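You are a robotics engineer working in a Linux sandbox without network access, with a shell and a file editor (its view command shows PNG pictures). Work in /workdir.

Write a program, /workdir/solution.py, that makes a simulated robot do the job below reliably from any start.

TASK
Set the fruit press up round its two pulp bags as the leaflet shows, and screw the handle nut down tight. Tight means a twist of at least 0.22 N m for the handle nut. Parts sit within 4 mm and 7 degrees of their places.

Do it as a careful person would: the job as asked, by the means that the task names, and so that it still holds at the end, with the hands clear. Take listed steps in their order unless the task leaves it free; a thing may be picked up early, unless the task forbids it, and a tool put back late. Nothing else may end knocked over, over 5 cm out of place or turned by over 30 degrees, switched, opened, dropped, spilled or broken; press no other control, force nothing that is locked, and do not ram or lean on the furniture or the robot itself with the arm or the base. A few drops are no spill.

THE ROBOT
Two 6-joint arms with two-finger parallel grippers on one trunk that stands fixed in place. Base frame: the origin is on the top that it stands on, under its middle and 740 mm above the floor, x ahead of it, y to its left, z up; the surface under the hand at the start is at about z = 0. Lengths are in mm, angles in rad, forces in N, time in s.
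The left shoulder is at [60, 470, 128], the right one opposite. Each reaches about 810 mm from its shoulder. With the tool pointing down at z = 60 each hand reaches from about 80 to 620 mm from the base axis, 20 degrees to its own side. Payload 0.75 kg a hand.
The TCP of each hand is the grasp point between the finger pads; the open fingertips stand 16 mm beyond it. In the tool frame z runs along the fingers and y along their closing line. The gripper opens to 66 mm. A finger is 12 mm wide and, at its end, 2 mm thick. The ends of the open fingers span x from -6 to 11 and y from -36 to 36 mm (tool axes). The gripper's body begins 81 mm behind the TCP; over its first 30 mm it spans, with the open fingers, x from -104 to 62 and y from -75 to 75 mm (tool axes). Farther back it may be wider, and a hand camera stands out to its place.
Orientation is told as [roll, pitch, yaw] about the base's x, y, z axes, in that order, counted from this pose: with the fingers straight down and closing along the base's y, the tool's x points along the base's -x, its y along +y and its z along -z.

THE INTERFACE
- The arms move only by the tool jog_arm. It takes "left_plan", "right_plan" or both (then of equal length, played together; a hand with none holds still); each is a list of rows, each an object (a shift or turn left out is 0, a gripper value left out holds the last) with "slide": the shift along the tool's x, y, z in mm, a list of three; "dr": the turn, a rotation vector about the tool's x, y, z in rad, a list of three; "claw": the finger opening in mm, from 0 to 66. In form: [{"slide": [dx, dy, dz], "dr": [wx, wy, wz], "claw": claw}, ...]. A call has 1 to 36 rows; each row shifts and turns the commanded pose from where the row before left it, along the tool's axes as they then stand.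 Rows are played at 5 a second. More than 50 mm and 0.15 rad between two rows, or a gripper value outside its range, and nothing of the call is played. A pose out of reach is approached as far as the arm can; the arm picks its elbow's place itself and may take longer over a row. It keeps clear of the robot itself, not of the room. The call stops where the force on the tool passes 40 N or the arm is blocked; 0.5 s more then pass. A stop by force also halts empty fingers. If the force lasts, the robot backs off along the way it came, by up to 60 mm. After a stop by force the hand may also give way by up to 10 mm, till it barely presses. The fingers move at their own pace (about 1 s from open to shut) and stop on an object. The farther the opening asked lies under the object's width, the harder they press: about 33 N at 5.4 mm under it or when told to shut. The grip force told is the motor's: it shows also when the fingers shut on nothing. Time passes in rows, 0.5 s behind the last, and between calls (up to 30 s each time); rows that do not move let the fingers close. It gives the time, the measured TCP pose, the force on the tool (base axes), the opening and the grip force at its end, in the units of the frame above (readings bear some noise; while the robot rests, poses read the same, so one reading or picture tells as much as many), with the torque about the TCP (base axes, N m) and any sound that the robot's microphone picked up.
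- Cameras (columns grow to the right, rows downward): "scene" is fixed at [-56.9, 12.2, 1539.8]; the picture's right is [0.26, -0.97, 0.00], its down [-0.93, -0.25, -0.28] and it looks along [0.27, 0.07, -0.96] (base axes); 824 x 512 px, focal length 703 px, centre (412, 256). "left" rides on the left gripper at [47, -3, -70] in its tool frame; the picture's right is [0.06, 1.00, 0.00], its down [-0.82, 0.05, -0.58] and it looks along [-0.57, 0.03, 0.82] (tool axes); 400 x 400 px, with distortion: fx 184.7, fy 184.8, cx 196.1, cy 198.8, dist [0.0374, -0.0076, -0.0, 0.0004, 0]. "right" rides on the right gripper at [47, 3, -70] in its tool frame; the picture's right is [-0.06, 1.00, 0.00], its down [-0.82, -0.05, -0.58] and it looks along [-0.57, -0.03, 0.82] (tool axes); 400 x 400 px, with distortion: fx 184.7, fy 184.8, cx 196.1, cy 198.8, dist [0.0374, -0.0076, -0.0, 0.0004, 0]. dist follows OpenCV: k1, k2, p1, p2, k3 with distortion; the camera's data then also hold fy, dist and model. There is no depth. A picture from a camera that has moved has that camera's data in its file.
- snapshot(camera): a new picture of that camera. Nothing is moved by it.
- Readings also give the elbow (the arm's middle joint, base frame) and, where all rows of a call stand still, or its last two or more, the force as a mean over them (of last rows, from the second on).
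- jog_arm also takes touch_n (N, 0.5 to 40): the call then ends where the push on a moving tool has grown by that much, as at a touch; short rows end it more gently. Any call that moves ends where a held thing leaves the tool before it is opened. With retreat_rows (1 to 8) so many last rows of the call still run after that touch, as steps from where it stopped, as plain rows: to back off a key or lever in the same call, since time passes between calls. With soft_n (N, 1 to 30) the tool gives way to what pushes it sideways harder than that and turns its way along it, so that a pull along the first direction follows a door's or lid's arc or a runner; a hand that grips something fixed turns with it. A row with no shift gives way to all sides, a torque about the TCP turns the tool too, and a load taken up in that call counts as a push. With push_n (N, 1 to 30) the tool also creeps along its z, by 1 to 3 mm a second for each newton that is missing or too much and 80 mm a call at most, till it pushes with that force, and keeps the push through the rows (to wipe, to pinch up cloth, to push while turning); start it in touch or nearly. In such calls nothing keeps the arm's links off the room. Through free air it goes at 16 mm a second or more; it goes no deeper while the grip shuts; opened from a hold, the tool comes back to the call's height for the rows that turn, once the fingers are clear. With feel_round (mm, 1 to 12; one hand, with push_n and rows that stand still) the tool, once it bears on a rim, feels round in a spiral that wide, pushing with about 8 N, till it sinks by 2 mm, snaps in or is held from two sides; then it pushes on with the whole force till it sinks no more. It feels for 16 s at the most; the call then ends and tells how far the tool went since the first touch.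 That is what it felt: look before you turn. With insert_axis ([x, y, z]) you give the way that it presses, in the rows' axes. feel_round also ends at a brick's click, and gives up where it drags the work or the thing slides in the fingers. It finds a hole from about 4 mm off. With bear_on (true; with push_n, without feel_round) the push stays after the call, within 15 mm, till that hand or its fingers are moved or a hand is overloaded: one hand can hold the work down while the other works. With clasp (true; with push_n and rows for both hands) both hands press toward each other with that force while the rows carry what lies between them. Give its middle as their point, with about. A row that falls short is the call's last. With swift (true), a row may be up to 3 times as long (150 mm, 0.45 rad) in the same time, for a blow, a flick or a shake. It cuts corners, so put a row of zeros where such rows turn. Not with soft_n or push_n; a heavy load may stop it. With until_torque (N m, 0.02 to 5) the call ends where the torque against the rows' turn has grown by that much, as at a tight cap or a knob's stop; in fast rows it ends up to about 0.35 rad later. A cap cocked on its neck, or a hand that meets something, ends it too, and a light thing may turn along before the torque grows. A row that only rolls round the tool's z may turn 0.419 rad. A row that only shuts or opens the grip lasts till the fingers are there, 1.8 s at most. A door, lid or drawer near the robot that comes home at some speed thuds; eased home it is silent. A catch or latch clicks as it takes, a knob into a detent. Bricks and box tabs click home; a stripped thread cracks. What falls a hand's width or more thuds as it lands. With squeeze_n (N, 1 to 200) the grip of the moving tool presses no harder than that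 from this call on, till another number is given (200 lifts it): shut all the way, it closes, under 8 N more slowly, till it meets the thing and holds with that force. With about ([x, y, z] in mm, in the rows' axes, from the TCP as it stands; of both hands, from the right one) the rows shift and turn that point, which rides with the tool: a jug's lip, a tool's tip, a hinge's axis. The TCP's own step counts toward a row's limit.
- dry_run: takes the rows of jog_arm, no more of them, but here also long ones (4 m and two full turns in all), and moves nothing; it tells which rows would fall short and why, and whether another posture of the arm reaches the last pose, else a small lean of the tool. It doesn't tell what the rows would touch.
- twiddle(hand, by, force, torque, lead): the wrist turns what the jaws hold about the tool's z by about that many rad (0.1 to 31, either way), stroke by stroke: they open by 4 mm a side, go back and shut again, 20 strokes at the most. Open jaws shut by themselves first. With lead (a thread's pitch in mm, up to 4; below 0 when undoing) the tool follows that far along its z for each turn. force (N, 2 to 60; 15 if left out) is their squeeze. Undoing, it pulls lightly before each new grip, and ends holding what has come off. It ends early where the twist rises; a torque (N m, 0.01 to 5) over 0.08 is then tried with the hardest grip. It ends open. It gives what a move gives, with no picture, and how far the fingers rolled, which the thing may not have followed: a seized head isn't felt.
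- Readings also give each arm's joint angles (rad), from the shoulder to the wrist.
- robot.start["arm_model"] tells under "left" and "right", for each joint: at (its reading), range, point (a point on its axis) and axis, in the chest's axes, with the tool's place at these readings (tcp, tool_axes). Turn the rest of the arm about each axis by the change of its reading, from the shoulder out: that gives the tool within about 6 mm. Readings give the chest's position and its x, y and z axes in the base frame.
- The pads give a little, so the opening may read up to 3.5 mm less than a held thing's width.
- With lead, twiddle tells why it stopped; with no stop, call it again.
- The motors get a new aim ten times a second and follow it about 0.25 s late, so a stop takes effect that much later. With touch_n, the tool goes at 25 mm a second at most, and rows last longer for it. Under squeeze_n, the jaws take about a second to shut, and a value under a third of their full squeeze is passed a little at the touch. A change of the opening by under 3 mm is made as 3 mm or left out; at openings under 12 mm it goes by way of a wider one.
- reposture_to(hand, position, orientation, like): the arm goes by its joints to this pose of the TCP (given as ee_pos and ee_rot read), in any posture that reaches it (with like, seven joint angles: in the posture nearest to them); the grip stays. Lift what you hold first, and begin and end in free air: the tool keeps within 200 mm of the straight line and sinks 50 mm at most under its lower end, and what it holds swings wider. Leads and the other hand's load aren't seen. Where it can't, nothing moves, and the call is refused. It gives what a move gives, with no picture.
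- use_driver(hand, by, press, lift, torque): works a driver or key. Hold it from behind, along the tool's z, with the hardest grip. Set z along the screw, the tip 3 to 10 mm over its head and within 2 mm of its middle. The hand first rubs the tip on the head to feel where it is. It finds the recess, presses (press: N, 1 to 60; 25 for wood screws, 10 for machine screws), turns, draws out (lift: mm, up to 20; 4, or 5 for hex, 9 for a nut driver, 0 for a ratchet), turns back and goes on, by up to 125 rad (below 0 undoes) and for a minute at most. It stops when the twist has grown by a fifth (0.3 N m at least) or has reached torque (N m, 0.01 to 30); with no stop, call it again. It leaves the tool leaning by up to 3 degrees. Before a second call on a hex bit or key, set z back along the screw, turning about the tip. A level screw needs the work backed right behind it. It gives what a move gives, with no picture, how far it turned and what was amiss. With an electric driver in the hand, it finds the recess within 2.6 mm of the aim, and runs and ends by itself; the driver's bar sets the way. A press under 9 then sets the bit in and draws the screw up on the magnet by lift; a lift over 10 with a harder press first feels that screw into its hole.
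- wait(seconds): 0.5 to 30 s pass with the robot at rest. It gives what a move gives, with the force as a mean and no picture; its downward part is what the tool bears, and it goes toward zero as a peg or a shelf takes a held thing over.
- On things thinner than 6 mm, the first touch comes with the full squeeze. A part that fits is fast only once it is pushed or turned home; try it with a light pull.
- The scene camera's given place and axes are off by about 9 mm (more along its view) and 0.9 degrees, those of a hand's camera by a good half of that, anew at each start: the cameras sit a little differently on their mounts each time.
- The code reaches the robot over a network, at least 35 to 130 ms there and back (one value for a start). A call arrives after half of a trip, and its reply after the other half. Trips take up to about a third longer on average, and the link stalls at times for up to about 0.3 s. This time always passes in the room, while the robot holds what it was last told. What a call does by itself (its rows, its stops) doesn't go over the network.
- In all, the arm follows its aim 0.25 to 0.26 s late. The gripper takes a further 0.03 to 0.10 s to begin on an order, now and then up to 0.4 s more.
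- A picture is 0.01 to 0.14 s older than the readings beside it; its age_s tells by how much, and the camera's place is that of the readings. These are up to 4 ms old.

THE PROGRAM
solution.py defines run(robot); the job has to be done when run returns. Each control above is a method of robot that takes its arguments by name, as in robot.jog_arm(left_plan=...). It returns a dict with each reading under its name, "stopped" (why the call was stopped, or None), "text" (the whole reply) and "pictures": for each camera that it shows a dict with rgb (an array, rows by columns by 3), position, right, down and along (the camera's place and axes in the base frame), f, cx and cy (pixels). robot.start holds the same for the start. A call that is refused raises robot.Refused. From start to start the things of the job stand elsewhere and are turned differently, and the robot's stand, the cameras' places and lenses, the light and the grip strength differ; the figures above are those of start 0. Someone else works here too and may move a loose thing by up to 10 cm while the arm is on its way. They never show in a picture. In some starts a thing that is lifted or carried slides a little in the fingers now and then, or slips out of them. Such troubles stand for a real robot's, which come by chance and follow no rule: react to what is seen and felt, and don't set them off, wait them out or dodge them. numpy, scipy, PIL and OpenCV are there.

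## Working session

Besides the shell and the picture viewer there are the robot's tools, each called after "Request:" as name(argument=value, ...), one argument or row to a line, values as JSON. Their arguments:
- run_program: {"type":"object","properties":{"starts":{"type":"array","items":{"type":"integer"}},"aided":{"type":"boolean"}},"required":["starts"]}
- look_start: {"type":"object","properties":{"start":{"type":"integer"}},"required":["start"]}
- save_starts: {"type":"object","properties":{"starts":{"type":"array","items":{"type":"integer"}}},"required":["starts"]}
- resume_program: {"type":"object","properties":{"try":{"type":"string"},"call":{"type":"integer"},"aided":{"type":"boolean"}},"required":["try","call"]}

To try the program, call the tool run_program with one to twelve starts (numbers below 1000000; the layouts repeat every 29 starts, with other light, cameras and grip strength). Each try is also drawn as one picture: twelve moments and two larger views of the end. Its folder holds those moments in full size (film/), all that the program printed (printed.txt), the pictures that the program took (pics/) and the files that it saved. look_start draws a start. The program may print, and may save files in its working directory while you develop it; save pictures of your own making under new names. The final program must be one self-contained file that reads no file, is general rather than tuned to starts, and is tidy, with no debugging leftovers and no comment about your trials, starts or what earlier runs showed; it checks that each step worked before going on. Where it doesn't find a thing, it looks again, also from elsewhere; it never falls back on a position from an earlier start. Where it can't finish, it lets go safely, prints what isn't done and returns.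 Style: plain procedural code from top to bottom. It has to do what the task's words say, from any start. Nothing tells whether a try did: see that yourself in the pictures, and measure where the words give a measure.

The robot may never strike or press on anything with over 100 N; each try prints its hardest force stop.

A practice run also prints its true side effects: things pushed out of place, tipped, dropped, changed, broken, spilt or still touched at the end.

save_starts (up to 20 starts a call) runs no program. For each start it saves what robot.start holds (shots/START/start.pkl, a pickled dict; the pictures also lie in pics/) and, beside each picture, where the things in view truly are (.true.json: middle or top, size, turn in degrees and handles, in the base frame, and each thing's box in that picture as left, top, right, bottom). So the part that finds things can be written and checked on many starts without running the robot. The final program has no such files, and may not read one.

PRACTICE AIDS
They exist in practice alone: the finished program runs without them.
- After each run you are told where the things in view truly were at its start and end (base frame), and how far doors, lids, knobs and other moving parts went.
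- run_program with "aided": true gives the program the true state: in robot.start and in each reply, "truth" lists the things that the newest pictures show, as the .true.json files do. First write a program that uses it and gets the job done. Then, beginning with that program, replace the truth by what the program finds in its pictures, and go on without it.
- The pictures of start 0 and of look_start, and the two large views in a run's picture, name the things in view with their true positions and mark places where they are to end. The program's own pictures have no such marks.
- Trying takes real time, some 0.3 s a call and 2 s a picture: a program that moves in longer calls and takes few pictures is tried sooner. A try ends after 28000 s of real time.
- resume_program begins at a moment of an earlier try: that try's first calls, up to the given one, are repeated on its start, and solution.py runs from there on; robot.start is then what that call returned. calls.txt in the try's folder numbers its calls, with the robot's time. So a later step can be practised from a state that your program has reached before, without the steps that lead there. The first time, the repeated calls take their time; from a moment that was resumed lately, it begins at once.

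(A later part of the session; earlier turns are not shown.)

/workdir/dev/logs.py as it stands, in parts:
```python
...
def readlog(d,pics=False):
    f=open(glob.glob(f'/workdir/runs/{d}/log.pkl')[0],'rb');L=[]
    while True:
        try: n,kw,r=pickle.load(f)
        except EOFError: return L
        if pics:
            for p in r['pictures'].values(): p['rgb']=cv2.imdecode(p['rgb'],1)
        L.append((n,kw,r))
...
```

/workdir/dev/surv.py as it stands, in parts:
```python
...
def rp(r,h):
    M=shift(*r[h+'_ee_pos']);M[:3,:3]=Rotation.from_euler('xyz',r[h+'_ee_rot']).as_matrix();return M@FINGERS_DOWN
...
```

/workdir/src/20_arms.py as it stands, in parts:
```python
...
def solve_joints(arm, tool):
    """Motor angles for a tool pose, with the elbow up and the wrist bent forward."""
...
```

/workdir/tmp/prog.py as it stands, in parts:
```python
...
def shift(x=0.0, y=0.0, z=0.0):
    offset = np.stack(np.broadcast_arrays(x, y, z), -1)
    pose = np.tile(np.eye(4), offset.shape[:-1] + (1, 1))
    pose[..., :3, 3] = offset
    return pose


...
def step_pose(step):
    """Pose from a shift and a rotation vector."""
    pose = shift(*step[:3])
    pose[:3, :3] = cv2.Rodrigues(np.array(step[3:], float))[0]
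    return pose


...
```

Request:
run_program(
  starts=[3,4,6,14,15],
)

```text
start 3: the program ran to its end; ended at 896 s after 504 calls; force stops 0; side effects: none; picture: runs/014_start3/film.png
truly, at the start (base frame, mm): press base middle [360.0, 97.0, 124.0], turned -90.0 degrees; cage floor middle [256.0, 313.0, 12.0], turned -86.0 degrees; oak stave middle [452.0, 463.0, 68.0], turned 73.0 degrees; oak stave middle [667.0, 385.0, 60.0], turned 152.0 degrees; oak stave middle [562.0, 241.0, 60.0], turned -124.0 degrees; oak stave middle [541.0, 69.0, 60.0], turned 53.0 degrees; oak stave middle [571.0, 547.0, 60.0], turned 32.0 degrees; oak stave middle [442.0, 240.0, 60.0], turned 167.0 degrees; oak stave middle [465.0, 611.0, 60.0], turned -62.0 degrees; oak stave middle [602.0, 122.0, 60.0], turned 171.0 degrees; cage hoop middle [254.0, 546.0, 9.0], turned 35.0 degrees; pulp bag middle [494.0, -165.0, 46.0], turned 108.0 degrees; half-moon board middle [130.0, -133.0, 20.0], turned 158.0 degrees; press block middle [126.0, 139.0, 17.0], turned 84.0 degrees; pulp bag middle [493.0, -340.0, 46.0], turned 132.0 degrees; half-moon board middle [359.0, -320.0, 20.0], turned 142.0 degrees
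truly, at the end (base frame, mm): press base middle [360.0, 97.0, 124.0], turned -90.0 degrees; cage floor middle [366.0, 98.0, 62.0], turned -90.0 degrees; oak stave middle [366.0, 160.0, 116.0], turned 0.0 degrees; oak stave middle [366.0, 32.0, 116.0], turned 180.0 degrees; oak stave middle [299.0, 98.0, 116.0], turned 90.0 degrees; oak stave middle [411.0, 144.0, 116.0], turned -45.0 degrees; oak stave middle [433.0, 98.0, 116.0], turned -90.0 degrees; oak stave middle [319.0, 51.0, 116.0], turned 135.0 degrees; oak stave middle [413.0, 50.0, 116.0], turned -135.0 degrees; oak stave middle [322.0, 142.0, 116.0], turned 45.0 degrees; cage hoop middle [366.0, 97.0, 159.0], turned 91.0 degrees; pulp bag middle [335.0, 97.0, 102.0], turned 90.0 degrees; half-moon board middle [146.0, -37.0, 20.0], turned 158.0 degrees; press block middle [126.0, 139.0, 17.0], turned 84.0 degrees; pulp bag middle [398.0, 100.0, 102.0], turned -90.0 degrees; half-moon board middle [359.0, -320.0, 20.0], turned 142.0 degrees
[53 128s] map 21 cpu 38 ba 0.47 ra 0.63 le 0.49 fl 0.76 ba 0.91 ba 0.86 ho 0.62 pl 0.85 wa 0.47 nu 0.81 st 0.72 st 0.71 st 0.71 st 0.72 st 0.67 st 0.69 st 0.65 bo 0.76 bo 0.74 bl 0.88 bl 0.82
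Trying again: a board is no longer as it was.
Trying again: the left arm finds no clear way.
Trying again: the left arm finds no clear way.
Trying again: the left arm finds no clear way.
Trying again: the left arm finds no clear way.
Trying again: the left arm finds no clear way.
Trying again: the left arm finds no clear way.
Trying again: the left arm finds no clear way.
Trying again: the left arm finds no clear way.
Trying again: the left arm finds no clear way.
[504 896s] CRASH Traceback (most recent call last):
  File "solution.py", line 2024, in run
    _run(_Proxy(robot))
    ~~~~^^^^^^^^^^^^^^^
  File "solution.py", line 1895, in run
    assemble(w)
    ~~~~~~~~^^^
  File "solution.py", line 1875, in assemble
    recover(w, move)
    ~~~~~~~^^^^^^^^^
  File "solution.py", line 1962, in g
    r = f(*a, **k)
  File "solution.py", line 1859, in recover
    find_again(w, spot)
    ~~~~~~~~~~^^^^^^^^^
  File "solution.py", line 1644, in find_again
    update_map(w, look_round(w, points, 165, w.things), area)
                  ~~~~~~~~~~^^^^^^^^^^^^^^^^^^^^^^^^^^
  File "solution.py", line 1626, in look_round
    travel(w, arm, vantage, WIDE_OPEN)
    ~~~~~~^^^^^^^^^^^^^^^^^^^^^^^^^^^^
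  File "solution.py", line 1962, in g
    r = f(*a, **k)
  File "solution.py", line 1234, in travel
    raise RuntimeError(f"the {arm.name} arm finds no clear way")
RuntimeError: the left arm finds no clear way

[504 896s] END cpu 84

start 4: the program ran to its end; ended at 2504 s after 1387 calls; force stops 0; side effects: press block is still touched; picture: runs/014_start4/film.png
truly, at the start (base frame, mm): press base middle [393.0, -15.0, 124.0], turned -89.0 degrees; cage floor middle [172.0, 200.0, 12.0], turned 1.0 degrees; oak stave middle [637.0, 464.0, 60.0], turned 44.0 degrees; oak stave middle [410.0, 317.0, 60.0], turned 164.0 degrees; oak stave middle [524.0, 533.0, 60.0], turned -87.0 degrees; oak stave middle [626.0, 203.0, 60.0], turned -99.0 degrees; oak stave middle [658.0, 264.0, 60.0], turned -53.0 degrees; oak stave middle [710.0, 292.0, 60.0], turned -50.0 degrees; oak stave middle [587.0, 145.0, 60.0], turned 99.0 degrees; oak stave middle [622.0, 76.0, 60.0], turned 6.0 degrees; cage hoop middle [259.0, 453.0, 9.0], turned 124.0 degrees; pulp bag middle [552.0, -216.0, 46.0], turned -101.0 degrees; half-moon board middle [433.0, -215.0, 20.0], turned -143.0 degrees; press block middle [137.0, -36.0, 17.0], turned -125.0 degrees; pulp bag middle [541.0, -401.0, 46.0], turned 47.0 degrees; half-moon board middle [445.0, -360.0, 20.0], turned -90.0 degrees
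truly, at the end (base frame, mm): press base middle [393.0, -15.0, 124.0], turned -89.0 degrees; cage floor middle [399.0, -16.0, 62.0], turned -89.0 degrees; oak stave middle [351.0, 32.0, 116.0], turned 45.0 degrees; oak stave middle [331.0, -17.0, 116.0], turned 91.0 degrees; oak stave middle [446.0, 31.0, 116.0], turned -46.0 degrees; oak stave middle [447.0, -61.0, 116.0], turned -134.0 degrees; oak stave middle [399.0, 51.0, 116.0], turned -1.0 degrees; oak stave middle [465.0, -16.0, 116.0], turned -89.0 degrees; oak stave middle [352.0, -65.0, 116.0], turned 137.0 degrees; oak stave middle [400.0, -82.0, 116.0], turned -178.0 degrees; cage hoop middle [398.0, -16.0, 159.0], turned -89.0 degrees; pulp bag middle [434.0, -14.0, 102.0], turned -90.0 degrees; half-moon board middle [367.0, -16.0, 168.0], turned 88.0 degrees; press block middle [398.0, 11.0, 181.0], turned 91.0 degrees; pulp bag middle [367.0, -14.0, 102.0], turned 94.0 degrees; half-moon board middle [427.0, -15.0, 168.0], turned -90.0 degrees
[53 126s] map 22 cpu 32 ba 0.42 ra 0.53 le 0.53 fl 0.72 ba 0.86 ba 0.84 ho 0.58 pl 0.85 wa 0.51 nu 0.77 st 0.70 st 0.69 st 0.68 st 0.68 st 0.71 st 0.65 st 0.62 st 0.58 bo 0.69 bo 0.62 bl 0.86 bl 0.79
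Trying again: a stave does not sit right.
Trying again: a stave does not sit right.
Trying again: a stave does not sit right.
Trying again: a block does not go down into its place.
Trying again: a block does not go down into its place.
Trying again: a block does not go down into its place.
Trying again: a block does not go down into its place.
Trying again: a block does not go down into its place.
Trying again: a block does not go down into its place.
Trying again: a block does not go down into its place.
[1387 2504s] CRASH Traceback (most recent call last):
  File "solution.py", line 2024, in run
    _run(_Proxy(robot))
    ~~~~^^^^^^^^^^^^^^^
  File "solution.py", line 1895, in run
    assemble(w)
    ~~~~~~~~^^^
  File "solution.py", line 1880, in assemble
    carry_out(w, move)
    ~~~~~~~~~^^^^^^^^^
  File "solution.py", line 1828, in carry_out
    put(w, move, watcher)
    ~~~^^^^^^^^^^^^^^^^^^
  File "solution.py", line 1800, in put
    raise RuntimeError(f"a {move.thing.kind} does not go down into its place")
RuntimeError: a block does not go down into its place

[1387 2504s] END cpu 114

start 6: the program ran to its end; ended at 1059 s after 576 calls; force stops 2, the hardest at 48 N; side effects: press hoop is still touched; picture: runs/014_start6/film.png
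truly, at the start (base frame, mm): press base middle [395.0, -100.0, 124.0], turned -90.0 degrees; cage floor middle [288.0, 128.0, 12.0], turned -173.0 degrees; oak stave middle [693.0, 7.0, 60.0], turned 48.0 degrees; oak stave middle [505.0, 414.0, 60.0], turned 9.0 degrees; oak stave middle [623.0, -56.0, 60.0], turned 118.0 degrees; oak stave middle [565.0, -136.0, 60.0], turned -140.0 degrees; oak stave middle [418.0, 110.0, 60.0], turned -77.0 degrees; oak stave middle [634.0, 113.0, 60.0], turned -114.0 degrees; oak stave middle [604.0, 320.0, 60.0], turned 140.0 degrees; oak stave middle [599.0, 196.0, 60.0], turned -99.0 degrees; cage hoop middle [245.0, 370.0, 9.0], turned 30.0 degrees; pulp bag middle [546.0, -495.0, 46.0], turned 116.0 degrees; half-moon board middle [452.0, -321.0, 20.0], turned -81.0 degrees; press block middle [187.0, -52.0, 17.0], turned 172.0 degrees; pulp bag middle [344.0, -516.0, 46.0], turned 141.0 degrees; half-moon board middle [447.0, -473.0, 20.0], turned -92.0 degrees
truly, at the end (base frame, mm): press base middle [395.0, -100.0, 124.0], turned -90.0 degrees; cage floor middle [401.0, -99.0, 62.0], turned -90.0 degrees; oak stave middle [467.0, -99.0, 116.0], turned -91.0 degrees; oak stave middle [358.0, -57.0, 116.0], turned 45.0 degrees; oak stave middle [354.0, -147.0, 116.0], turned 135.0 degrees; oak stave middle [401.0, -165.0, 116.0], turned -179.0 degrees; oak stave middle [447.0, -52.0, 116.0], turned -45.0 degrees; oak stave middle [447.0, -146.0, 116.0], turned -135.0 degrees; oak stave middle [334.0, -100.0, 116.0], turned 90.0 degrees; oak stave middle [401.0, -33.0, 116.0], turned 0.0 degrees; cage hoop middle [285.0, 170.0, 20.0], turned -171.0 degrees; pulp bag middle [432.0, -99.0, 102.0], turned -90.0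 degrees; half-moon board middle [452.0, -321.0, 20.0], turned -81.0 degrees; press block middle [187.0, -52.0, 17.0], turned 172.0 degrees; pulp bag middle [370.0, -100.0, 102.0], turned 91.0 degrees; half-moon board middle [447.0, -473.0, 20.0], turned -92.0 degrees
[53 128s] map 22 cpu 31 ba 0.45 ra 0.41 le 0.54 fl 0.68 ba 0.91 ba 0.75 ho 0.54 pl 0.80 wa 0.58 nu 0.67 st 0.70 st 0.64 st 0.63 st 0.63 st 0.63 st 0.60 st 0.60 st 0.63 bo 0.71 bo 0.65 bl 0.85 bl 0.72
Trying again: the right arm was stopped: stopped in row 5 (right hand): the arm was blocked; the commanded pose is now the measured one.
Trying again: a stave does not sit right.
Trying again: a stave does not sit right.
Trying again: the grip on a stave missed.
Trying again: a stave does not sit right.
Trying again: the left arm was stopped: stopped in row 5 (left hand): the force on the tool passed its limit at 42 N (the readings are from after the stop); the commanded pose is now the measured one.
Trying again: the left arm was stopped: stopped in row 3 (left hand): the force on the tool passed its limit at 48 N (the readings are from after the stop); the commanded pose is now the measured one.
Trying again: no room to set a hoop down.
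Trying again: no room to set a hoop down.
Trying again: no room to set a hoop down.
[576 1059s] CRASH Traceback (most recent call last):
  File "solution.py", line 2024, in run
    _run(_Proxy(robot))
    ~~~~^^^^^^^^^^^^^^^
  File "solution.py", line 1895, in run
    assemble(w)
    ~~~~~~~~^^^
  File "solution.py", line 1875, in assemble
    recover(w, move)
    ~~~~~~~^^^^^^^^^
  File "solution.py", line 1962, in g
    r = f(*a, **k)
  File "solution.py", line 1856, in recover
    set_aside(w, move)
    ~~~~~~~~~^^^^^^^^^
  File "solution.py", line 1849, in set_aside
    raise RuntimeError(f"no room to set a {thing.kind} down")
RuntimeError: no room to set a hoop down

[576 1059s] END cpu 64

start 14: the program ran to its end; ended at 1996 s after 1122 calls; force stops 0; side effects: press collar is still touched; picture: runs/014_start14/film.png
truly, at the start (base frame, mm): press base middle [395.0, 100.0, 124.0], turned -90.0 degrees; cage floor middle [345.0, 313.0, 12.0], turned -180.0 degrees; oak stave middle [94.0, 237.0, 60.0], turned -138.0 degrees; oak stave middle [537.0, 449.0, 68.0], turned 91.0 degrees; oak stave middle [628.0, 198.0, 60.0], turned 45.0 degrees; oak stave middle [553.0, 37.0, 60.0], turned 95.0 degrees; oak stave middle [742.0, 476.0, 60.0], turned -132.0 degrees; oak stave middle [334.0, 432.0, 60.0], turned -164.0 degrees; oak stave middle [593.0, 142.0, 60.0], turned -167.0 degrees; oak stave middle [649.0, 71.0, 60.0], turned 143.0 degrees; cage hoop middle [279.0, 560.0, 9.0], turned -163.0 degrees; pulp bag middle [547.0, -211.0, 46.0], turned 88.0 degrees; half-moon board middle [448.0, -95.0, 20.0], turned -84.0 degrees; press block middle [552.0, -81.0, 17.0], turned 2.0 degrees; pulp bag middle [563.0, -359.0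, 46.0], turned -83.0 degrees; half-moon board middle [276.0, -164.0, 20.0], turned 83.0 degrees
truly, at the end (base frame, mm): press base middle [394.0, 99.0, 124.0], turned -90.0 degrees; cage floor middle [400.0, 98.0, 62.0], turned -90.0 degrees; oak stave middle [466.0, 98.0, 116.0], turned -90.0 degrees; oak stave middle [400.0, 165.0, 116.0], turned 0.0 degrees; oak stave middle [352.0, 144.0, 116.0], turned 46.0 degrees; oak stave middle [353.0, 50.0, 116.0], turned 136.0 degrees; oak stave middle [447.0, 51.0, 116.0], turned -135.0 degrees; oak stave middle [447.0, 146.0, 116.0], turned -45.0 degrees; oak stave middle [332.0, 97.0, 116.0], turned 90.0 degrees; oak stave middle [401.0, 31.0, 116.0], turned -179.0 degrees; cage hoop middle [399.0, 98.0, 159.0], turned -87.0 degrees; half-moon board middle [428.0, 99.0, 168.0], turned -91.0 degrees; press block middle [397.0, 72.0, 181.0], turned -91.0 degrees; half-moon board middle [367.0, 98.0, 168.0], turned 89.0 degrees; press block middle [398.0, 125.0, 181.0], turned -89.0 degrees; bridge piece middle [401.0, 97.0, 209.0], turned -90.0 degrees
[53 126s] map 22 cpu 37 ba 0.47 ra 0.56 le 0.55 fl 0.73 ba 0.89 ba 0.86 ho 0.41 pl 0.84 wa 0.54 nu 0.72 st 0.70 st 0.68 st 0.72 st 0.67 st 0.66 st 0.64 st 0.64 bo 0.71 bo 0.70 bl 0.89 bl 0.83 st 0.57
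Trying again: a stave does not sit right.
Trying again: a block does not go down into its place.
Trying again: a plate does not go down into its place.
Trying again: a plate does not go down into its place.
Trying again: a washer does not go down into its place.
Trying again: a washer does not go down into its place.
Trying again: no room to set a washer down.
Trying again: no room to set a washer down.
Trying again: no room to set a washer down.
Trying again: no room to set a washer down.
[1122 1996s] CRASH Traceback (most recent call last):
  File "solution.py", line 2024, in run
    _run(_Proxy(robot))
    ~~~~^^^^^^^^^^^^^^^
  File "solution.py", line 1895, in run
    assemble(w)
    ~~~~~~~~^^^
  File "solution.py", line 1875, in assemble
    recover(w, move)
    ~~~~~~~^^^^^^^^^
  File "solution.py", line 1962, in g
    r = f(*a, **k)
  File "solution.py", line 1856, in recover
    set_aside(w, move)
    ~~~~~~~~~^^^^^^^^^
  File "solution.py", line 1849, in set_aside
    raise RuntimeError(f"no room to set a {thing.kind} down")
RuntimeError: no room to set a washer down

[1122 1996s] END cpu 91

start 15: the program ran to its end; ended at 2682 s after 1403 calls; force stops 0; side effects: press block is still touched; picture: runs/014_start15/film.png
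truly, at the start (base frame, mm): press base middle [346.0, 62.0, 124.0], turned -89.0 degrees; cage floor middle [291.0, 326.0, 12.0], turned -87.0 degrees; oak stave middle [580.0, 298.0, 60.0], turned -40.0 degrees; oak stave middle [171.0, 213.0, 60.0], turned -65.0 degrees; oak stave middle [638.0, 154.0, 60.0], turned 176.0 degrees; oak stave middle [551.0, 86.0, 60.0], turned -163.0 degrees; oak stave middle [666.0, 284.0, 60.0], turned -54.0 degrees; oak stave middle [545.0, 423.0, 60.0], turned 62.0 degrees; oak stave middle [518.0, 4.0, 60.0], turned 180.0 degrees; oak stave middle [159.0, 161.0, 60.0], turned 154.0 degrees; cage hoop middle [307.0, 544.0, 9.0], turned 83.0 degrees; pulp bag middle [496.0, -165.0, 46.0], turned 106.0 degrees; half-moon board middle [397.0, -160.0, 20.0], turned -103.0 degrees; press block middle [309.0, -190.0, 17.0], turned 29.0 degrees; pulp bag middle [516.0, -305.0, 46.0], turned -92.0 degrees; half-moon board middle [343.0, -326.0, 20.0], turned -87.0 degrees
truly, at the end (base frame, mm): press base middle [346.0, 63.0, 124.0], turned -89.0 degrees; cage floor middle [352.0, 63.0, 62.0], turned -89.0 degrees; oak stave middle [351.0, 130.0, 116.0], turned 2.0 degrees; oak stave middle [399.0, 111.0, 116.0], turned -44.0 degrees; oak stave middle [286.0, 62.0, 116.0], turned 90.0 degrees; oak stave middle [400.0, 17.0, 116.0], turned -134.0 degrees; oak stave middle [419.0, 64.0, 116.0], turned -88.0 degrees; oak stave middle [304.0, 110.0, 116.0], turned 46.0 degrees; oak stave middle [305.0, 16.0, 116.0], turned 135.0 degrees; oak stave middle [352.0, -4.0, 116.0], turned 180.0 degrees; cage hoop middle [353.0, 63.0, 159.0], turned -91.0 degrees; pulp bag middle [318.0, 62.0, 102.0], turned 88.0 degrees; half-moon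 board middle [324.0, 64.0, 168.0], turned 91.0 degrees; press block middle [353.0, 38.0, 181.0], turned -90.0 degrees; half-moon board middle [383.0, 65.0, 168.0], turned -89.0 degrees; press block middle [352.0, 91.0, 181.0], turned 90.0 degrees
[53 128s] map 22 cpu 34 ba 0.34 ra 0.67 le 0.48 fl 0.57 ba 0.84 ba 0.73 ho 0.40 pl 0.75 wa 0.28 nu 0.67 st 0.63 st 0.61 st 0.64 st 0.58 st 0.56 st 0.52 st 0.50 st 0.51 bo 0.60 bo 0.57 bl 0.77 bl 0.69
Trying again: a bag does not sit right.
Trying again: a bag does not sit right.
Trying again: a stave does not sit right.
Trying again: a board slipped out of the right hand.
Trying again: a board slipped out of the right hand.
Trying again: a block does not go down into its place.
Trying again: a block does not go down into its place.
Trying again: a block does not go down into its place.
Trying again: a block does not go down into its place.
Trying again: a block does not go down into its place.
[1403 2682s] CRASH Traceback (most recent call last):
  File "solution.py", line 2024, in run
    _run(_Proxy(robot))
    ~~~~^^^^^^^^^^^^^^^
  File "solution.py", line 1895, in run
    assemble(w)
    ~~~~~~~~^^^
  File "solution.py", line 1880, in assemble
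    carry_out(w, move)
    ~~~~~~~~~^^^^^^^^^
  File "solution.py", line 1828, in carry_out
    put(w, move, watcher)
    ~~~^^^^^^^^^^^^^^^^^^
  File "solution.py", line 1800, in put
    raise RuntimeError(f"a {move.thing.kind} does not go down into its place")
RuntimeError: a block does not go down into its place

[1403 2682s] END cpu 111
```

```bash
cd /workdir; for s in 3 4 6 14 15; do echo "--- $s"; grep -E "MOVE|lower|seated|RECOVER" runs/014_start$s/trace.txt | awk '/MOVE/{printf "\n%s %s %s %s t%s w%s", $1,$6,$7,$8,$10,$12; next} /lower/{printf " L%s z%s", substr($4,1,1), $7; next} /seated/{$1="";$2="";$3="";printf " S%s",$0; next} {printf " REC"}' | head -34; echo; done | cut -c1-150
```

```text
--- 3

[101 floor left final t30 w17 LT z1.3 S   (-0.2 -0.9 1.1 | -0.3 0.4 -0.0)
[128 bag right final t30 w39 LT z1.1 S   (-1.7 0.2 0.7 | 0.0 0.7 -0.2)
[154 bag right final t40 w39 LT z1.7 S   (1.2 1.8 0.9 | -0.0 0.2 -0.2)
[188 stave left final t10 w42 LT z1.4 S   (0.6 0.2 1.0 | 0.1 -0.5 -0.1)
[214 stave left final t30 w42 LT z1.8 S   (1.7 0.4 1.6 | 0.1 -0.0 -0.3)
[238 stave left final t30 w9 LT z2.0 S   (1.0 -0.9 1.0 | -1.2 0.1 -1.6)
[265 stave left final t30 w9 LT z1.2 S   (0.4 -0.2 1.2 | -0.2 -0.3 0.3)
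[294 stave left final t30 w9 LT z1.4 S   (0.8 1.0 1.4 | 0.4 -1.2 0.3)
[320 stave left final t30 w9 LT z1.2 S   (2.1 1.4 1.1 | 0.2 -1.3 0.3)
[342 stave left final t30 w9 LT z1.8 S   (0.9 -1.5 1.2 | -0.7 -0.2 -0.2)
[366 stave left regrip t0 w9 LT z-0.2
[387 stave right final t30 w9 LT z1.3 S   (1.4 0.8 1.0 | 0.2 -0.3 -0.2)
[418 hoop left final t30 w11 LT z2.1 S   (-0.5 -0.1 1.8 | -1.3 0.0 1.0)
[451 board right final t30 w10 REC REC REC REC REC REC REC REC REC REC
--- 4

[53 floor left final t30 w17 LT z1.8 S   (0.6 -0.6 1.4 | 0.4 -0.0 -0.1)
[89 bag right final t30 w39 LT z1.4 S   (-0.6 0.8 0.9 | -0.2 0.1 0.2)
[119 bag right final t20 w39 LT z1.2 S   (-0.0 -1.7 -0.0 | -1.2 0.0 -0.1)
[143 stave left final t20 w42 LT z1.6 S   (0.1 -0.1 0.9 | 0.2 -0.3 -0.4)
[169 stave left final t30 w9 LT z1.4 S   (-0.2 -1.9 2.1 | -0.0 -1.1 -0.5)
[198 stave left final t30 w9 LT z0.9 S   (0.1 0.6 1.1 | 0.2 -0.3 0.2)
[222 stave left final t30 w9 LT z1.1 S   (1.0 0.6 0.9 | 0.1 -0.4 -0.6)
[248 stave left final t30 w9 LT z1.3 REC
[290 stave left final t30 w9 LT z1.2 S   (0.5 -1.6 1.4 | 0.1 -0.3 0.4)
[321 stave left final t40 w9 LT z1.0 S   (1.8 -1.2 1.0 | -0.1 -0.3 0.4)
[351 stave left regrip t30 w42 LT z1.2
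[367 stave right final t30 w9 LT z1.4 S   (1.1 0.7 1.3 | 0.2 -0.3 -0.4)
[394 stave left regrip t50 w9 LT z-0.0
[413 stave right final t30 w9 LT z1.5 REC
[458 stave right final t30 w9 LT z1.1 REC
[499 stave right final t30 w9 LT z1.2 S   (0.9 2.4 2.3 | 0.8 -1.2 -0.2)
[523 hoop left final t20 w11 LT z2.2 S   (-0.5 0.8 1.9 | -0.5 0.3 0.4)
[552 board right final t10 w10 LT z1.4 S   (-0.5 -0.3 2.2 | 0.0 -0.4 1.3)
[582 board right final t30 w10 LT z1.6 S   (1.9 -0.1 2.0 | -0.4 -0.3 -3.6)
[608 block right final t20 w24 LF z2.9 LF z2.6 LT z2.5 S   (-0.4 0.7 2.1 | -0.4 0.3 0.7)
[669 block right final t40 w24 LF z2.7 LF z3.2 LF z3.6 LF z3.5 REC LT z1.7
[772 block left final t30 w24 LF z2.5 LF z3.3 LF z2.8 LF z2.8 REC LT z0.4
[865 block left final t30 w24 LF z3.0 LF z2.9 LF z2.7 LF z3.1 REC LT z-1.4
[963 block left final t30 w24 LF z2.8 LF z2.8 LF z2.9 LF z3.1 REC LT z-0.2
[1054 block left final t30 w24 LF z2.7 LF z2.9 LF z2.7 LF z2.9 REC LT z-1.1
[1148 block left final t30 w24 LF z2.9 LF z3.1 LF z2.7 LF z3.1 REC LT z0.3
[1231 block left final t30 w24 LF z2.6 LF z2.9 LF z3.1 LF z2.9 REC LT z-1.5
[1324 block left final t30 w24 LF z2.9 LF z3.1 LF z2.9 LF z2.6
--- 6

[53 floor right final t30 w17 REC LT z2.2
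[96 floor right final t30 w17 LT z2.2 S   (-0.5 -0.9 1.4 | 0.6 0.2 0.5)
[123 bag right final t30 w39 LT z1.3 S   (1.1 1.2 0.7 | 0.0 -0.2 0.1)
[157 bag right final t30 w39 LT z0.7 S   (-2.0 0.1 0.8 | -0.1 0.2 -0.1)
[181 stave left final t20 w42 LT z1.6 S   (0.6 0.3 1.2 | 0.3 -0.3 -0.4)
[206 stave right final t40 w42 LT z2.2 S   (-0.2 0.4 1.3 | -0.2 -0.3 -0.0)
[228 stave right final t30 w9 LT z1.3 S   (-0.7 1.2 2.9 | -0.6 -0.9 2.0)
[254 stave left final t30 w9 LT z1.4 S   (0.1 0.1 1.2 | 0.1 -0.5 -0.6)
[278 stave left final t40 w9 LT z1.6 S   (1.3 0.4 1.4 | -0.3 -0.2 0.1)
[301 stave left final t40 w9 LT z1.3 S   (1.7 -1.0 1.4 | -0.2 -0.2 0.3)
[327 stave left regrip t40 w42 LT z0.2
[344 stave right final t30 w9 LT z1.2 REC
[382 stave right final t30 w9 LT z1.2 S   (-0.5 1.9 1.0 | 0.1 0.2 0.6)
[405 stave left turn t80 w42
[413 stave left regrip t70 w42 LT z2.0
[430 stave right final t30 w9 LT z1.5 REC
[471 stave right final t30 w9 REC
[496 stave right final t30 w9 LT z1.3 REC
[533 stave right final t30 w9 LT z1.1 S   (1.3 2.9 1.1 | 0.9 -0.2 -0.7)
[557 hoop left final t40 w11 REC REC REC REC REC
--- 14

[53 floor left final t30 w17 LT z2.4 S   (-0.2 0.2 1.4 | -0.3 -0.2 0.5)
[78 bag right final t30 w39 LT z0.7 S   (-0.8 -1.7 1.0 | -0.3 0.2 -0.4)
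[105 bag right final t50 w39 LT z2.0 S   (0.7 1.4 0.4 | 1.9 -0.1 -1.1)
[133 stave left final t10 w42 LT z2.1 S   (0.8 -0.2 0.5 | 0.2 -0.3 -0.1)
[157 stave left final t30 w42 LT z1.7 S   (-0.1 0.1 1.5 | 0.1 -0.3 0.4)
[183 stave left final t30 w9 LT z1.0 S   (0.3 -0.7 -0.4 | 0.1 -0.7 0.8)
[207 stave left final t30 w9 LT z1.3 S   (0.9 -1.2 1.6 | -0.3 -0.9 -0.6)
[235 stave left final t30 w9 LT z1.0 REC
[276 stave left final t30 w9 LT z1.0 S   (-0.4 1.0 2.1 | 0.2 0.2 1.3)
[298 stave left final t50 w9 LT z0.7 S   (1.3 1.1 1.2 | -0.0 -0.1 -1.1)
[324 stave left regrip t50 w42 LT z0.1
[342 stave right final t40 w9 LT z1.4 S   (0.5 2.0 1.0 | 0.6 -0.2 0.5)
[370 stave right regrip t80 w9 LT z1.2
[387 stave left final t30 w9 LT z0.4 S   (0.6 1.5 0.7 | 0.3 -0.5 0.1)
[413 hoop left final t10 w11 LF z3.7 LF z3.7 LF z3.5 LT z2.3 S   (1.2 1.0 1.9 | -1.8 -0.1 1.2)
[479 board left final t30 w10 LT z2.1 S   (0.2 -0.9 2.0 | -0.1 -0.5 -3.4)
[506 board right final t40 w10 LT z2.2 S   (0.2 0.3 1.9 | 0.3 0.3 -2.4)
[534 block right final t60 w24 LF z2.7 LF z2.9 LF z3.4 LF z2.9 REC LT z1.2
[642 block right final t60 w24 LF z3.7 LT z2.1 S   (-0.0 -0.8 1.9 | -1.6 0.1 0.0)
[690 block right regrip t0 w24 LT z1.9
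[709 block left final t20 w24 LF z2.9 LF z2.6 LF z2.6 LT z2.0 S   (-1.2 1.2 2.0 | 0.1 0.1 -0.5)
[776 plate right final t50 w40 LF z3.3 LF z3.0 LF z2.9 LF z3.0 REC LT z1.8
[881 plate left final t20 w40 LF z3.0 LF z2.9 LF z3.0 LF z2.7 REC LT z1.2
[981 plate left final t20 w40 LT z2.4 S   (-1.3 1.1 2.1 | 0.0 -0.2 -0.0)
[1011 washer left final t20 w41 LF z3.0 LF z3.3 LF z3.4 LF z3.1 REC LF z2.8 LF z2.8 LF z3.1 LF z4.0 REC REC REC REC REC
--- 15

[53 floor left final t30 w17 LT z2.5 S   (-0.4 -0.2 1.6 | -0.5 -0.0 0.3)
[77 bag right final t30 w39 LT z0.4 REC
[120 bag right final t30 w39 LT z1.9 S   (0.9 -2.1 1.2 | -0.2 0.3 -0.3)
[149 bag left final t30 w39 LT z1.2 REC
[193 bag right final t30 w39 LT z1.0 S   (-0.6 1.8 0.7 | -0.3 -0.1 -0.1)
[219 stave left final t20 w42 LF z3.6 LF z16.4 LT z1.9 S   (-0.2 1.6 1.2 | -0.4 0.4 0.8)
[283 stave left final t20 w42 LT z1.7 S   (1.3 1.0 2.4 | 0.2 -0.0 0.3)
[307 stave right final t40 w42 LT z2.0 S   (0.5 -0.1 1.7 | 0.0 -0.1 0.1)
[330 stave left final t30 w9 LT z1.8 S   (1.4 1.3 1.4 | -0.2 -0.1 1.4)
[357 stave left final t30 w9 LT z1.9 S   (0.6 -0.1 1.3 | -0.9 -0.2 1.2)
[381 stave left final t30 w9 LT z1.9 S   (1.8 0.5 1.1 | -0.1 -0.6 -1.0)
[405 stave left final t40 w9 LT z1.0 S   (0.7 1.1 1.4 | 0.2 -1.0 -0.0)
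[434 stave left regrip t30 w42 LT z2.0
[450 stave right final t30 w9 LT z1.7 REC
[500 stave right final t40 w9 LT z0.6 S   (0.3 1.4 1.7 | 0.1 -0.2 0.1)
[528 hoop left final t30 w11 LF z3.9 LF z3.6 LT z2.2 S   (-0.4 -0.1 0.4 | -0.6 -0.6 0.1)
[586 board right final t20 w10 LF z26.1 LF z26.4 LF z2.8 LT z2.5 S   (0.6 -0.2 2.3 | 0.0 -0.1 1.6)
[660 board right final t30 w10 REC
[685 board right final t30 w10 REC
[709 board right final t30 w10 LT z2.3 S   (0.1 -0.2 2.1 | 0.2 -0.1 -0.1)
[740 block left final t20 w24 LT z2.5 S   (-1.6 0.4 2.4 | -1.0 -0.1 -0.4)
[773 block right final t40 w24 LF z3.1 LF z3.2 LF z2.9 LF z2.7 REC LT z0.2
[881 block right final t40 w24 LF z2.9 LF z3.0 LF z3.0 LF z3.0 REC LT z0.7
[997 block right final t40 w24 LF z2.7 LF z2.8 LF z2.9 LF z3.1 REC LT z0.6
[1106 block right final t40 w24 LF z3.2 LF z3.3 LF z2.6 LF z3.3 REC LT z0.4
[1223 block right final t40 w24 LF z2.5 LF z2.9 LF z3.2 LF z3.1 REC LT z-0.5
[1330 block right final t40 w24 LF z2.7 LF z3.3 LF z3.4 LF z3.5
```

```bash
cd /workdir && for s in 4 6 14 15; do echo "--- $s"; grep -B4 -E "RECOVER" runs/014_start$s/trace.txt | grep -E "CHECK|lower T" | cut -c1-190; done; sed -n '/MOVE 1 floor/,/RECOVER/p' runs/014_start6/trace.txt | cut -c1-150;  sed -n '/hoop left final/,$p' runs/014_start6/trace.txt | cut -c1-190
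```

```text
--- 4
[270 467] lower True (0.2 -2.7 1.3 | -0.7 -0.0 -0.1)
[274 470] CHECK (-0.0 -0.0 1.9 | 1.5 -1.9 -0.6) sup 0.59 n 223 views 0.58/1035(-1.3 -0.2 1.0 | -0.0 -0.0 0.5) 0.60/1312(-0.5 -0.9 1.1 | -0.1 0.2 -0.0)
[437 709] lower True (-1.2 2.3 1.5 | 0.7 0.1 0.8)
[441 712] CHECK (-0.7 3.2 0.8 | 0.3 1.2 -6.5) sup 0.36 n 192 views 0.62/1269(1.2 -0.5 1.0 | 0.1 -0.2 0.1) 0.59/1150(0.9 -0.4 -0.3 | 0.1 -0.0 0.1)
[478 782] lower True (-1.7 2.4 1.1 | 0.9 -0.1 0.6)
[482 785] CHECK (-1.3 0.0 -0.1 | -0.0 2.0 -2.6) sup 0.48 n 189 views 0.61/1225(1.3 -0.4 0.6 | 0.1 -0.2 0.1) 0.61/1181(1.2 -0.8 -0.2 | -0.0 -0.1 0.0)
--- 6
[362 658] lower True (1.7 3.9 1.2 | 1.0 -0.2 -0.2)
[366 661] CHECK (0.1 0.9 3.1 | -1.8 -0.4 0.6) sup 0.46 n 329 views 0.59/1179(-1.4 -0.4 2.1 | -0.1 -0.0 -0.1) 0.46/1191(0.1 1.1 1.7 | 0.1 -0.2 -0.2)
[451 822] lower True (2.0 1.7 1.5 | 0.5 -0.5 -0.7)
[455 825] CHECK (-0.4 1.3 -0.1 | 0.3 0.3 -0.1) sup 0.72 n 253 views 0.60/1213(-1.3 -0.7 2.1 | -0.1 -0.1 -0.1) 0.57/1152(-0.6 0.5 1.7 | -0.0 0.0 -0.2)
[513 945] lower True (1.1 3.4 1.3 | 0.7 -0.7 1.0)
[517 948] CHECK (-0.1 0.5 -2.3 | 2.0 1.0 -2.3) sup 0.48 n 234 views 0.58/1206(-1.5 -1.0 2.2 | -0.1 -0.0 -0.0) 0.52/1172(-1.1 0.4 1.0 | -0.1 0.2 -0.2)
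--- 14
[256 446] lower True (1.1 4.1 1.0 | 1.0 -0.3 0.3)
[260 449] CHECK (-0.5 -1.4 2.4 | -2.0 0.3 0.8) sup 0.60 n 321 views 0.71/1127(-1.3 0.5 1.5 | 0.1 -0.1 -0.2) 0.61/1228(-0.9 -0.0 2.1 | -0.0 0.3 0.1)
--- 15
[99 235] lower True (1.3 2.8 0.4 | 0.5 -0.0 -0.4)
[103 238] CHECK (-1.7 0.8 0.7 | -0.4 0.2 0.6) sup 0.78 n 196 views 0.51/1001(-2.1 1.2 0.2 | 0.1 -0.0 -0.1) 0.61/1548(-0.4 -1.1 0.0 | -0.1 0.1 0.3)
[172 353] lower True (0.8 -2.9 1.2 | -0.7 -0.4 0.3)
[176 356] CHECK (0.8 -0.9 -0.3 | -0.5 0.2 0.3) sup 0.68 n 200 views 0.57/1411(-0.9 0.6 1.8 | 0.2 0.1 0.1) 0.52/1003(-0.0 -0.9 0.3 | -0.1 0.2 -0.0)
[480 843] lower True (-0.9 3.5 1.7 | 0.7 0.0 0.2)
[484 846] CHECK (2.0 1.5 0.9 | -1.9 -1.2 -0.4) sup 0.44 n 252 views 0.55/1088(-1.1 -0.3 -0.7 | 0.3 0.2 -0.3) 0.56/1000(0.3 0.3 0.9 | -0.1 0.4 -0.2)
[53 128] ==== MOVE 1 floor right final tilt 30 w 17 from [284. 129.] to [ 399. -100.] cpu 32
[53 128]    route 57 pts mingap 28
[55 169] travel right err 4.5
[55 169]    route 37 pts mingap 48
[56 173] travel left err 1.5
[57 173] locate (-3.4 1.0 0.9 | 0.1 -0.1 -0.1) sup 0.81 merit 0.80 n 4724
[58 175]    glide 35 err [1.  1.9 2.3] F [-0.5  0.9  1. ]
[59 177]    glide 30 err [-1.3 -0.2  0.5] F [-1.  -0.6  3.4]
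[60 178]    glide 1 err [0.7 0.3 0.5] F [-1.2 -4.7  0.9]
[60 178] settle 1 calls 0.5
[61 179] fingers 0 -> 17.6
[62 180]    glide 38 err [ -0.9  -4.2 -11.6] F [ 0.6  1.5 -5.9]
[63 182]    glide 11 err [-0.1  1.2  5.7] F [ 0.4  1.9 -4.6]
[63 182] settle 1 calls 2.4
[63 182]    route 73 pts mingap 10
[64 184] RECOVER
[557 1017] ==== MOVE 20 hoop left final tilt 40 w 11 from [241. 372.] to [ 399. -100.] cpu 62
[557 1017]    route 30 pts mingap 48
[558 1022] travel left err 2.1
[558 1022]    route 20 pts mingap 31
[559 1025] travel right err 2.8
[560 1025] locate (-0.2 -1.4 2.2 | -0.1 -0.0 0.3) sup 0.50 merit 0.46 n 1562
[561 1026]    glide 42 err [-0.1 -1.2  0.4] F [ 3.4  0.4 -0.7]
[562 1028]    glide 23 err [ 1.2 -0.5  1.1] F [1.  0.3 1.6]
[563 1029]    glide 1 err [-1.2 -0.1 -0.6] F [0.1 1.1 0.8]
[563 1029] settle 1 calls 0.9
[564 1030] fingers 0 -> 11.5
[565 1031]    glide 38 err [-1.1  1.7 -1.1] F [-0.9 -1.  -3.5]
[565 1031] settle 0 calls 1.5
[565 1031]    route 54 pts mingap 32
[566 1036] travel left err 27.7
[568 1036] fit (-1.7 1.7 0.3 | -1.2 -0.5 0.6) sup 0.05 n 794 views 0.24/1080(-0.4 -0.8 -0.9 | 0.0 -0.1 -0.1) 0.47/1338(1.4 1.0 0.1 | -0.1 -0.0 -0.3)
[569 1039]    glide 29 err [21.2 12.7 24.5] F [ 0.9 17.3 25.6]
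[570 1040] RECOVER
[570 1040]    route 57 pts mingap 27
[572 1052] travel left err 6.3
[573 1052] fit (2.5 -5.2 -24.0 | -15.3 1.0 -1.1) sup 0.63 n 504 views 0.63/504(-0.0 0.0 -0.0 | -0.0 0.0 -0.0)
[574 1056]    glide 7 err [ 1.4  3.4 -3.8] F [-0.1  1.3 -1.3]
[574 1056] settle 1 calls 5.1
[575 1058]    glide 31 err [ 2.  -4.1 12.5] F [-0.4  9.3 29.3]
[576 1059] RECOVER
[576 1059] RECOVER
[576 1059] RECOVER
[576 1059] RECOVER
```

View /workdir/runs/014_start6/film.png

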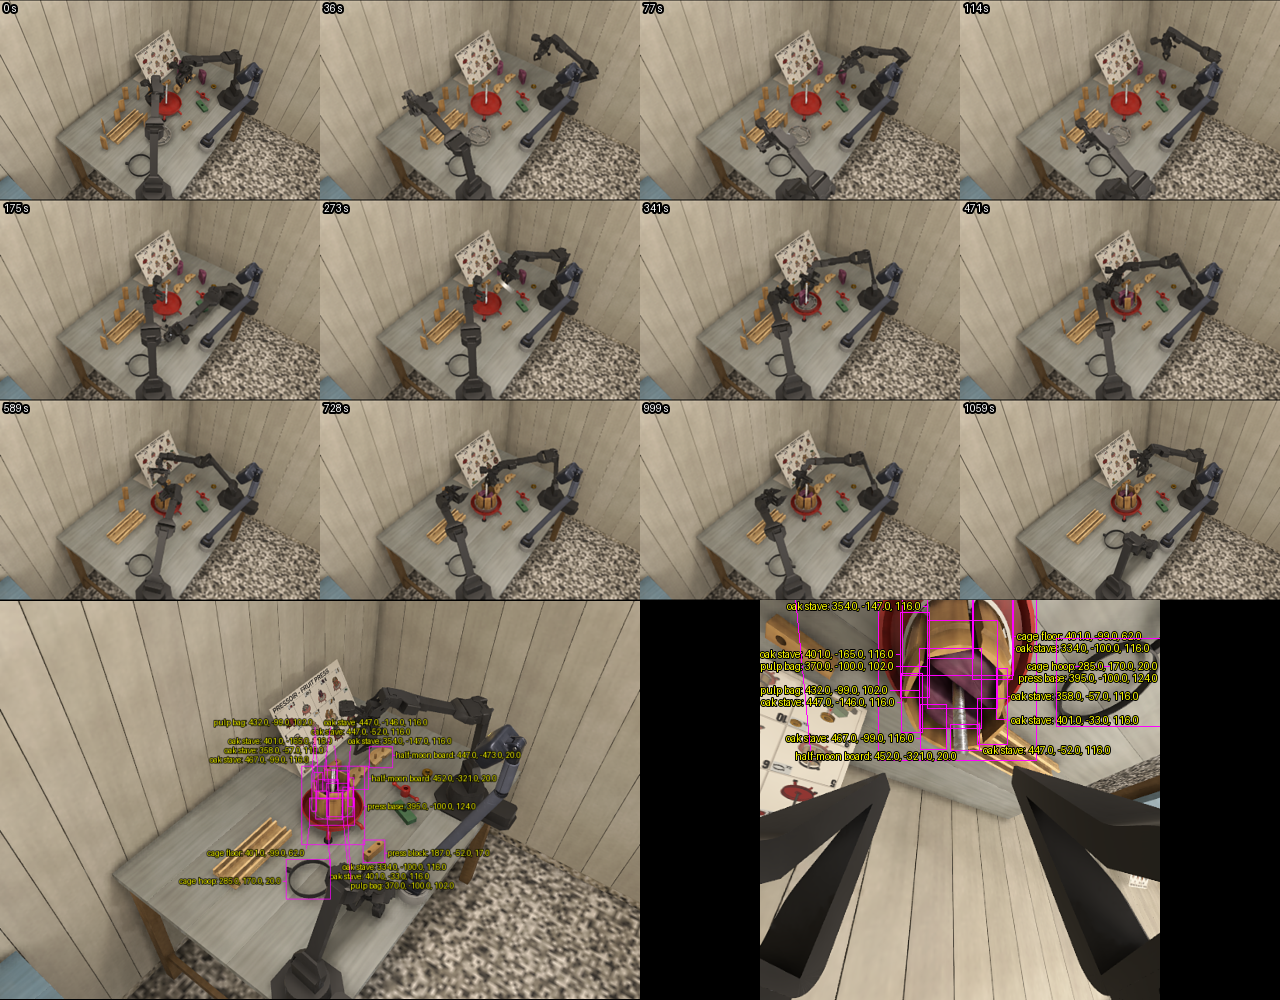

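```bash
cd /workdir && for s in 3 4 14 15; do echo "--- $s"; awk '/MOVE/{k=$6; f=1} /fit/&&f{if(k!="stave")print k, substr($0,1,75); f=0}' runs/014_start$s/trace.txt | head -13; done; cat > tmp/w6.py <<'E'
import sys;sys.path.insert(0,'dev')
from logs import *
L=readlog('014_start6')
for i in (63,64): print('\n'.join(l for l in L[i][2]['text'].split('\n') if not l.startswith(('left','chest'))))
a=Record(sense=1,stand=shift(60,-470.,128),offsets=np.zeros(6));M=rp(L[63][2],'right')
for r in L[64][1]['right_plan'][:12]:
    M=M@step_pose(np.r_[r['slide'],r['dr']]);print(M[:3,3],solve_joints(a,M))
E
python tmp/w6.py
```

```text
--- 3
floor [111 328] fit (2.0 3.0 -2.1 | 0.2 0.3 -0.1) sup 0.81 n 1379 views 0.81/1201
bag [138 368] fit (2.4 -2.1 0.8 | -0.4 -1.3 0.0) sup 0.88 n 287 views 0.67/1091
bag [169 416] fit (0.7 0.9 1.3 | 0.7 -0.3 -0.4) sup 0.87 n 215 views 0.61/777(-
hoop [433 810] fit (0.9 1.6 0.2 | -0.7 -0.1 0.3) sup 0.54 n 855 views 0.52/1551(
--- 4
floor [66 190] fit (0.8 -2.6 0.8 | -0.3 0.1 0.5) sup 0.83 n 1524 views 0.85/1367(
bag [99 241] fit (1.2 1.5 0.9 | 0.3 -0.4 -0.1) sup 0.92 n 233 views 0.69/1050(-
bag [129 276] fit (-0.3 -1.0 2.0 | 0.3 0.3 -0.5) sup 0.88 n 237 views 0.56/1089
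hoop [533 882] fit (0.4 1.8 -0.9 | 0.4 -0.3 -0.3) sup 0.73 n 989 views 0.61/1843
board [566 940] fit (2.1 0.2 -1.3 | 0.8 0.2 0.1) sup 0.80 n 261 views 0.70/1308(1
board [593 978] fit (-0.8 -1.1 0.3 | -0.5 -0.4 -0.8) sup 0.83 n 293 views 0.64/13
block [620 1028] fit (-1.6 0.8 0.1 | 0.3 -0.1 0.5) sup 0.78 n 270 views 0.59/1096
block [681 1128] fit (-1.2 0.3 1.1 | -1.2 0.3 -0.6) sup 0.84 n 297 views 0.67/905
block [783 1312] fit (0.0 -1.8 2.5 | 0.5 0.3 0.1) sup 0.80 n 258 views 0.64/1460(
block [876 1495] fit (-0.3 -1.2 1.4 | 1.2 0.3 0.6) sup 0.81 n 255 views 0.65/1441
block [973 1682] fit (-0.0 -1.9 0.4 | 0.3 0.6 -0.2) sup 0.76 n 267 views 0.62/143
block [1064 1864] fit (0.8 1.6 1.0 | -0.9 -0.7 0.0) sup 0.79 n 267 views 0.59/142
block [1158 2051] fit (-0.8 -1.1 2.6 | 0.8 0.5 0.3) sup 0.81 n 259 views 0.62/140
--- 14
floor [65 181] fit (0.0 1.6 1.2 | -0.0 0.2 -0.1) sup 0.82 n 1375 views 0.82/1191(
bag [90 222] fit (0.4 -2.0 -0.9 | -1.1 -0.3 0.5) sup 0.93 n 242 views 0.70/993(
bag [115 258] fit (0.6 1.7 0.6 | 0.1 0.4 -0.0) sup 0.83 n 213 views 0.58/616(-1
hoop [423 730] fit (0.6 2.0 1.8 | 0.3 0.4 -0.4) sup 0.64 n 870 views 0.56/1806(-
board [492 839] fit (1.6 0.1 0.5 | -0.2 -0.6 -0.7) sup 0.86 n 323 views 0.69/1258
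board [517 874] fit (-0.4 1.5 -0.5 | 0.6 0.1 0.5) sup 0.62 n 426 views 0.50/882(0
block [546 918] fit (-0.9 1.8 -1.7 | 0.3 0.4 -0.2) sup 0.85 n 218 views 0.56/1037
block [655 1152] fit (-0.3 1.8 -0.2 | 0.2 0.3 -0.3) sup 0.85 n 213 views 0.51/104
block [699 1222] fit (1.0 0.5 2.2 | -0.2 -1.5 0.2) sup 0.81 n 188 views 0.81/188(
block [720 1263] fit (0.2 1.3 0.6 | -0.3 0.2 -0.4) sup 0.76 n 265 views 0.64/962(
plate [787 1377] fit (-0.4 -1.1 0.2 | 0.1 -0.2 0.6) sup 0.82 n 308 views 0.73/737
plate [891 1572] fit (0.6 1.6 3.3 | 0.5 -0.6 0.0) sup 0.87 n 255 views 0.68/490(-
plate [991 1751] fit (-1.4 -0.1 -0.1 | 0.0 0.4 -0.1) sup 0.84 n 343 views 0.67/77
--- 15
floor [65 183] fit (-0.6 2.7 -1.7 | 0.1 0.3 0.4) sup 0.77 n 1439 views 0.77/1253(
bag [87 223] fit (1.2 -1.0 1.0 | -0.1 0.1 -0.5) sup 0.84 n 249 views 0.66/943(0
bag [131 309] fit (-1.7 4.7 -1.8 | 3.7 0.9 -0.6) sup 0.88 n 288 views 0.53/825(
bag [161 343] fit (-0.7 -2.3 -1.3 | -1.5 0.3 -0.0) sup 0.87 n 259 views 0.50/94
bag [203 419] fit (2.0 -0.1 -0.3 | 0.5 -0.4 -0.3) sup 0.84 n 251 views 0.56/863
hoop [539 950] fit (1.6 2.0 0.5 | -0.3 -0.3 0.1) sup 0.71 n 510 views 0.58/1267(
board [599 1049] fit (1.9 -2.6 0.2 | 0.5 0.7 0.7) sup 0.67 n 364 views 0.57/1195(
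board [720 1308] fit (-3.1 1.4 -0.9 | -0.6 1.5 0.9) sup 0.55 n 412 views 0.48/965
block [754 1362] fit (1.2 -0.5 1.7 | 0.3 -0.0 0.7) sup 0.56 n 284 views 0.63/995(
block [785 1422] fit (-1.6 -0.4 0.6 | -0.9 0.3 0.6) sup 0.75 n 291 views 0.63/834
block [893 1641] fit (-0.7 -1.2 2.2 | -1.9 0.7 -0.1) sup 0.75 n 295 views 0.59/88
block [1008 1868] fit (-0.5 -0.6 2.2 | -1.6 1.0 0.3) sup 0.76 n 292 views 0.57/84
block [1118 2090] fit (-1.2 -1.5 2.2 | -1.0 1.0 -0.2) sup 0.73 n 293 views 0.56/8
time: 181.7
right_ee_pos: [246.6, 121.1, 68.3]
right_ee_rot: [-0.044, 0.476, -3.065]
right_ft_force: [0.4, 1.9, -4.6]
right_ft_torque: [-0.1, 0.21, -0.04]
right_grip_width: 17.6
right_gripper_force: 25.0
right_joint angles: [1.405, 0.99, 0.0, 0.574, -0.456, 1.424, -1.792]
right_elbow: [106.9, -189.9, 243.0]
right joints allow a turn about the tool's z of: [4.712, -1.222]
time: 184.0
right_ee_pos: [243.0, 96.1, 30.6]
right_ee_rot: [0.089, 0.448, -3.011]
right_ft_force: [-1.1, -3.9, -1.5]
right_ft_torque: [0.22, 0.0, 0.03]
right_grip_width: 18.0
right_gripper_force: 24.4
right_joint angles: [1.407, 0.981, 0.0, 0.707, -0.461, 1.424, -1.785]
right_elbow: [106.0, -191.1, 245.1]
right joints allow a turn about the tool's z of: [4.712, -1.222]
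stops so far: 1
stopped in row 5 (right hand): the arm was blocked; the commanded pose is now the measured one
[246.   117.3   77.75] [ 1.41  0.96  0.6  -0.45  1.43 -1.79]
[245.29 112.54  96.14] [ 1.41  0.91  0.64 -0.45  1.43 -1.79]
[243.83 103.01 125.76] [ 1.41  0.82  0.7  -0.45  1.44 -1.79]
[241.67  89.18 159.31] [ 1.4   0.73  0.77 -0.45  1.44 -1.79]
[239.64  76.35 184.6 ] [ 1.4   0.65  0.83 -0.45  1.45 -1.8 ]
[228.51  57.07 192.58] [ 1.42  0.57  0.93 -0.45  1.46 -1.79]
[218.02  34.15 195.08] [ 1.43  0.49  1.05 -0.45  1.46 -1.78]
[218.08  36.29 163.05] [ 1.43  0.52  1.11 -0.46  1.4  -1.75]
[217.9   35.88 139.06] [ 1.43  0.53  1.17 -0.47  1.34 -1.72]
[217.21  34.07 117.78] [ 1.43  0.54  1.23 -0.47  1.29 -1.68]
[220.5   28.5  129.84] [ 1.42  0.5   1.26 -0.46  1.27 -1.64]
[222.8   20.53 137.49] [ 1.41  0.47  1.27 -0.45  1.29 -1.59]
```

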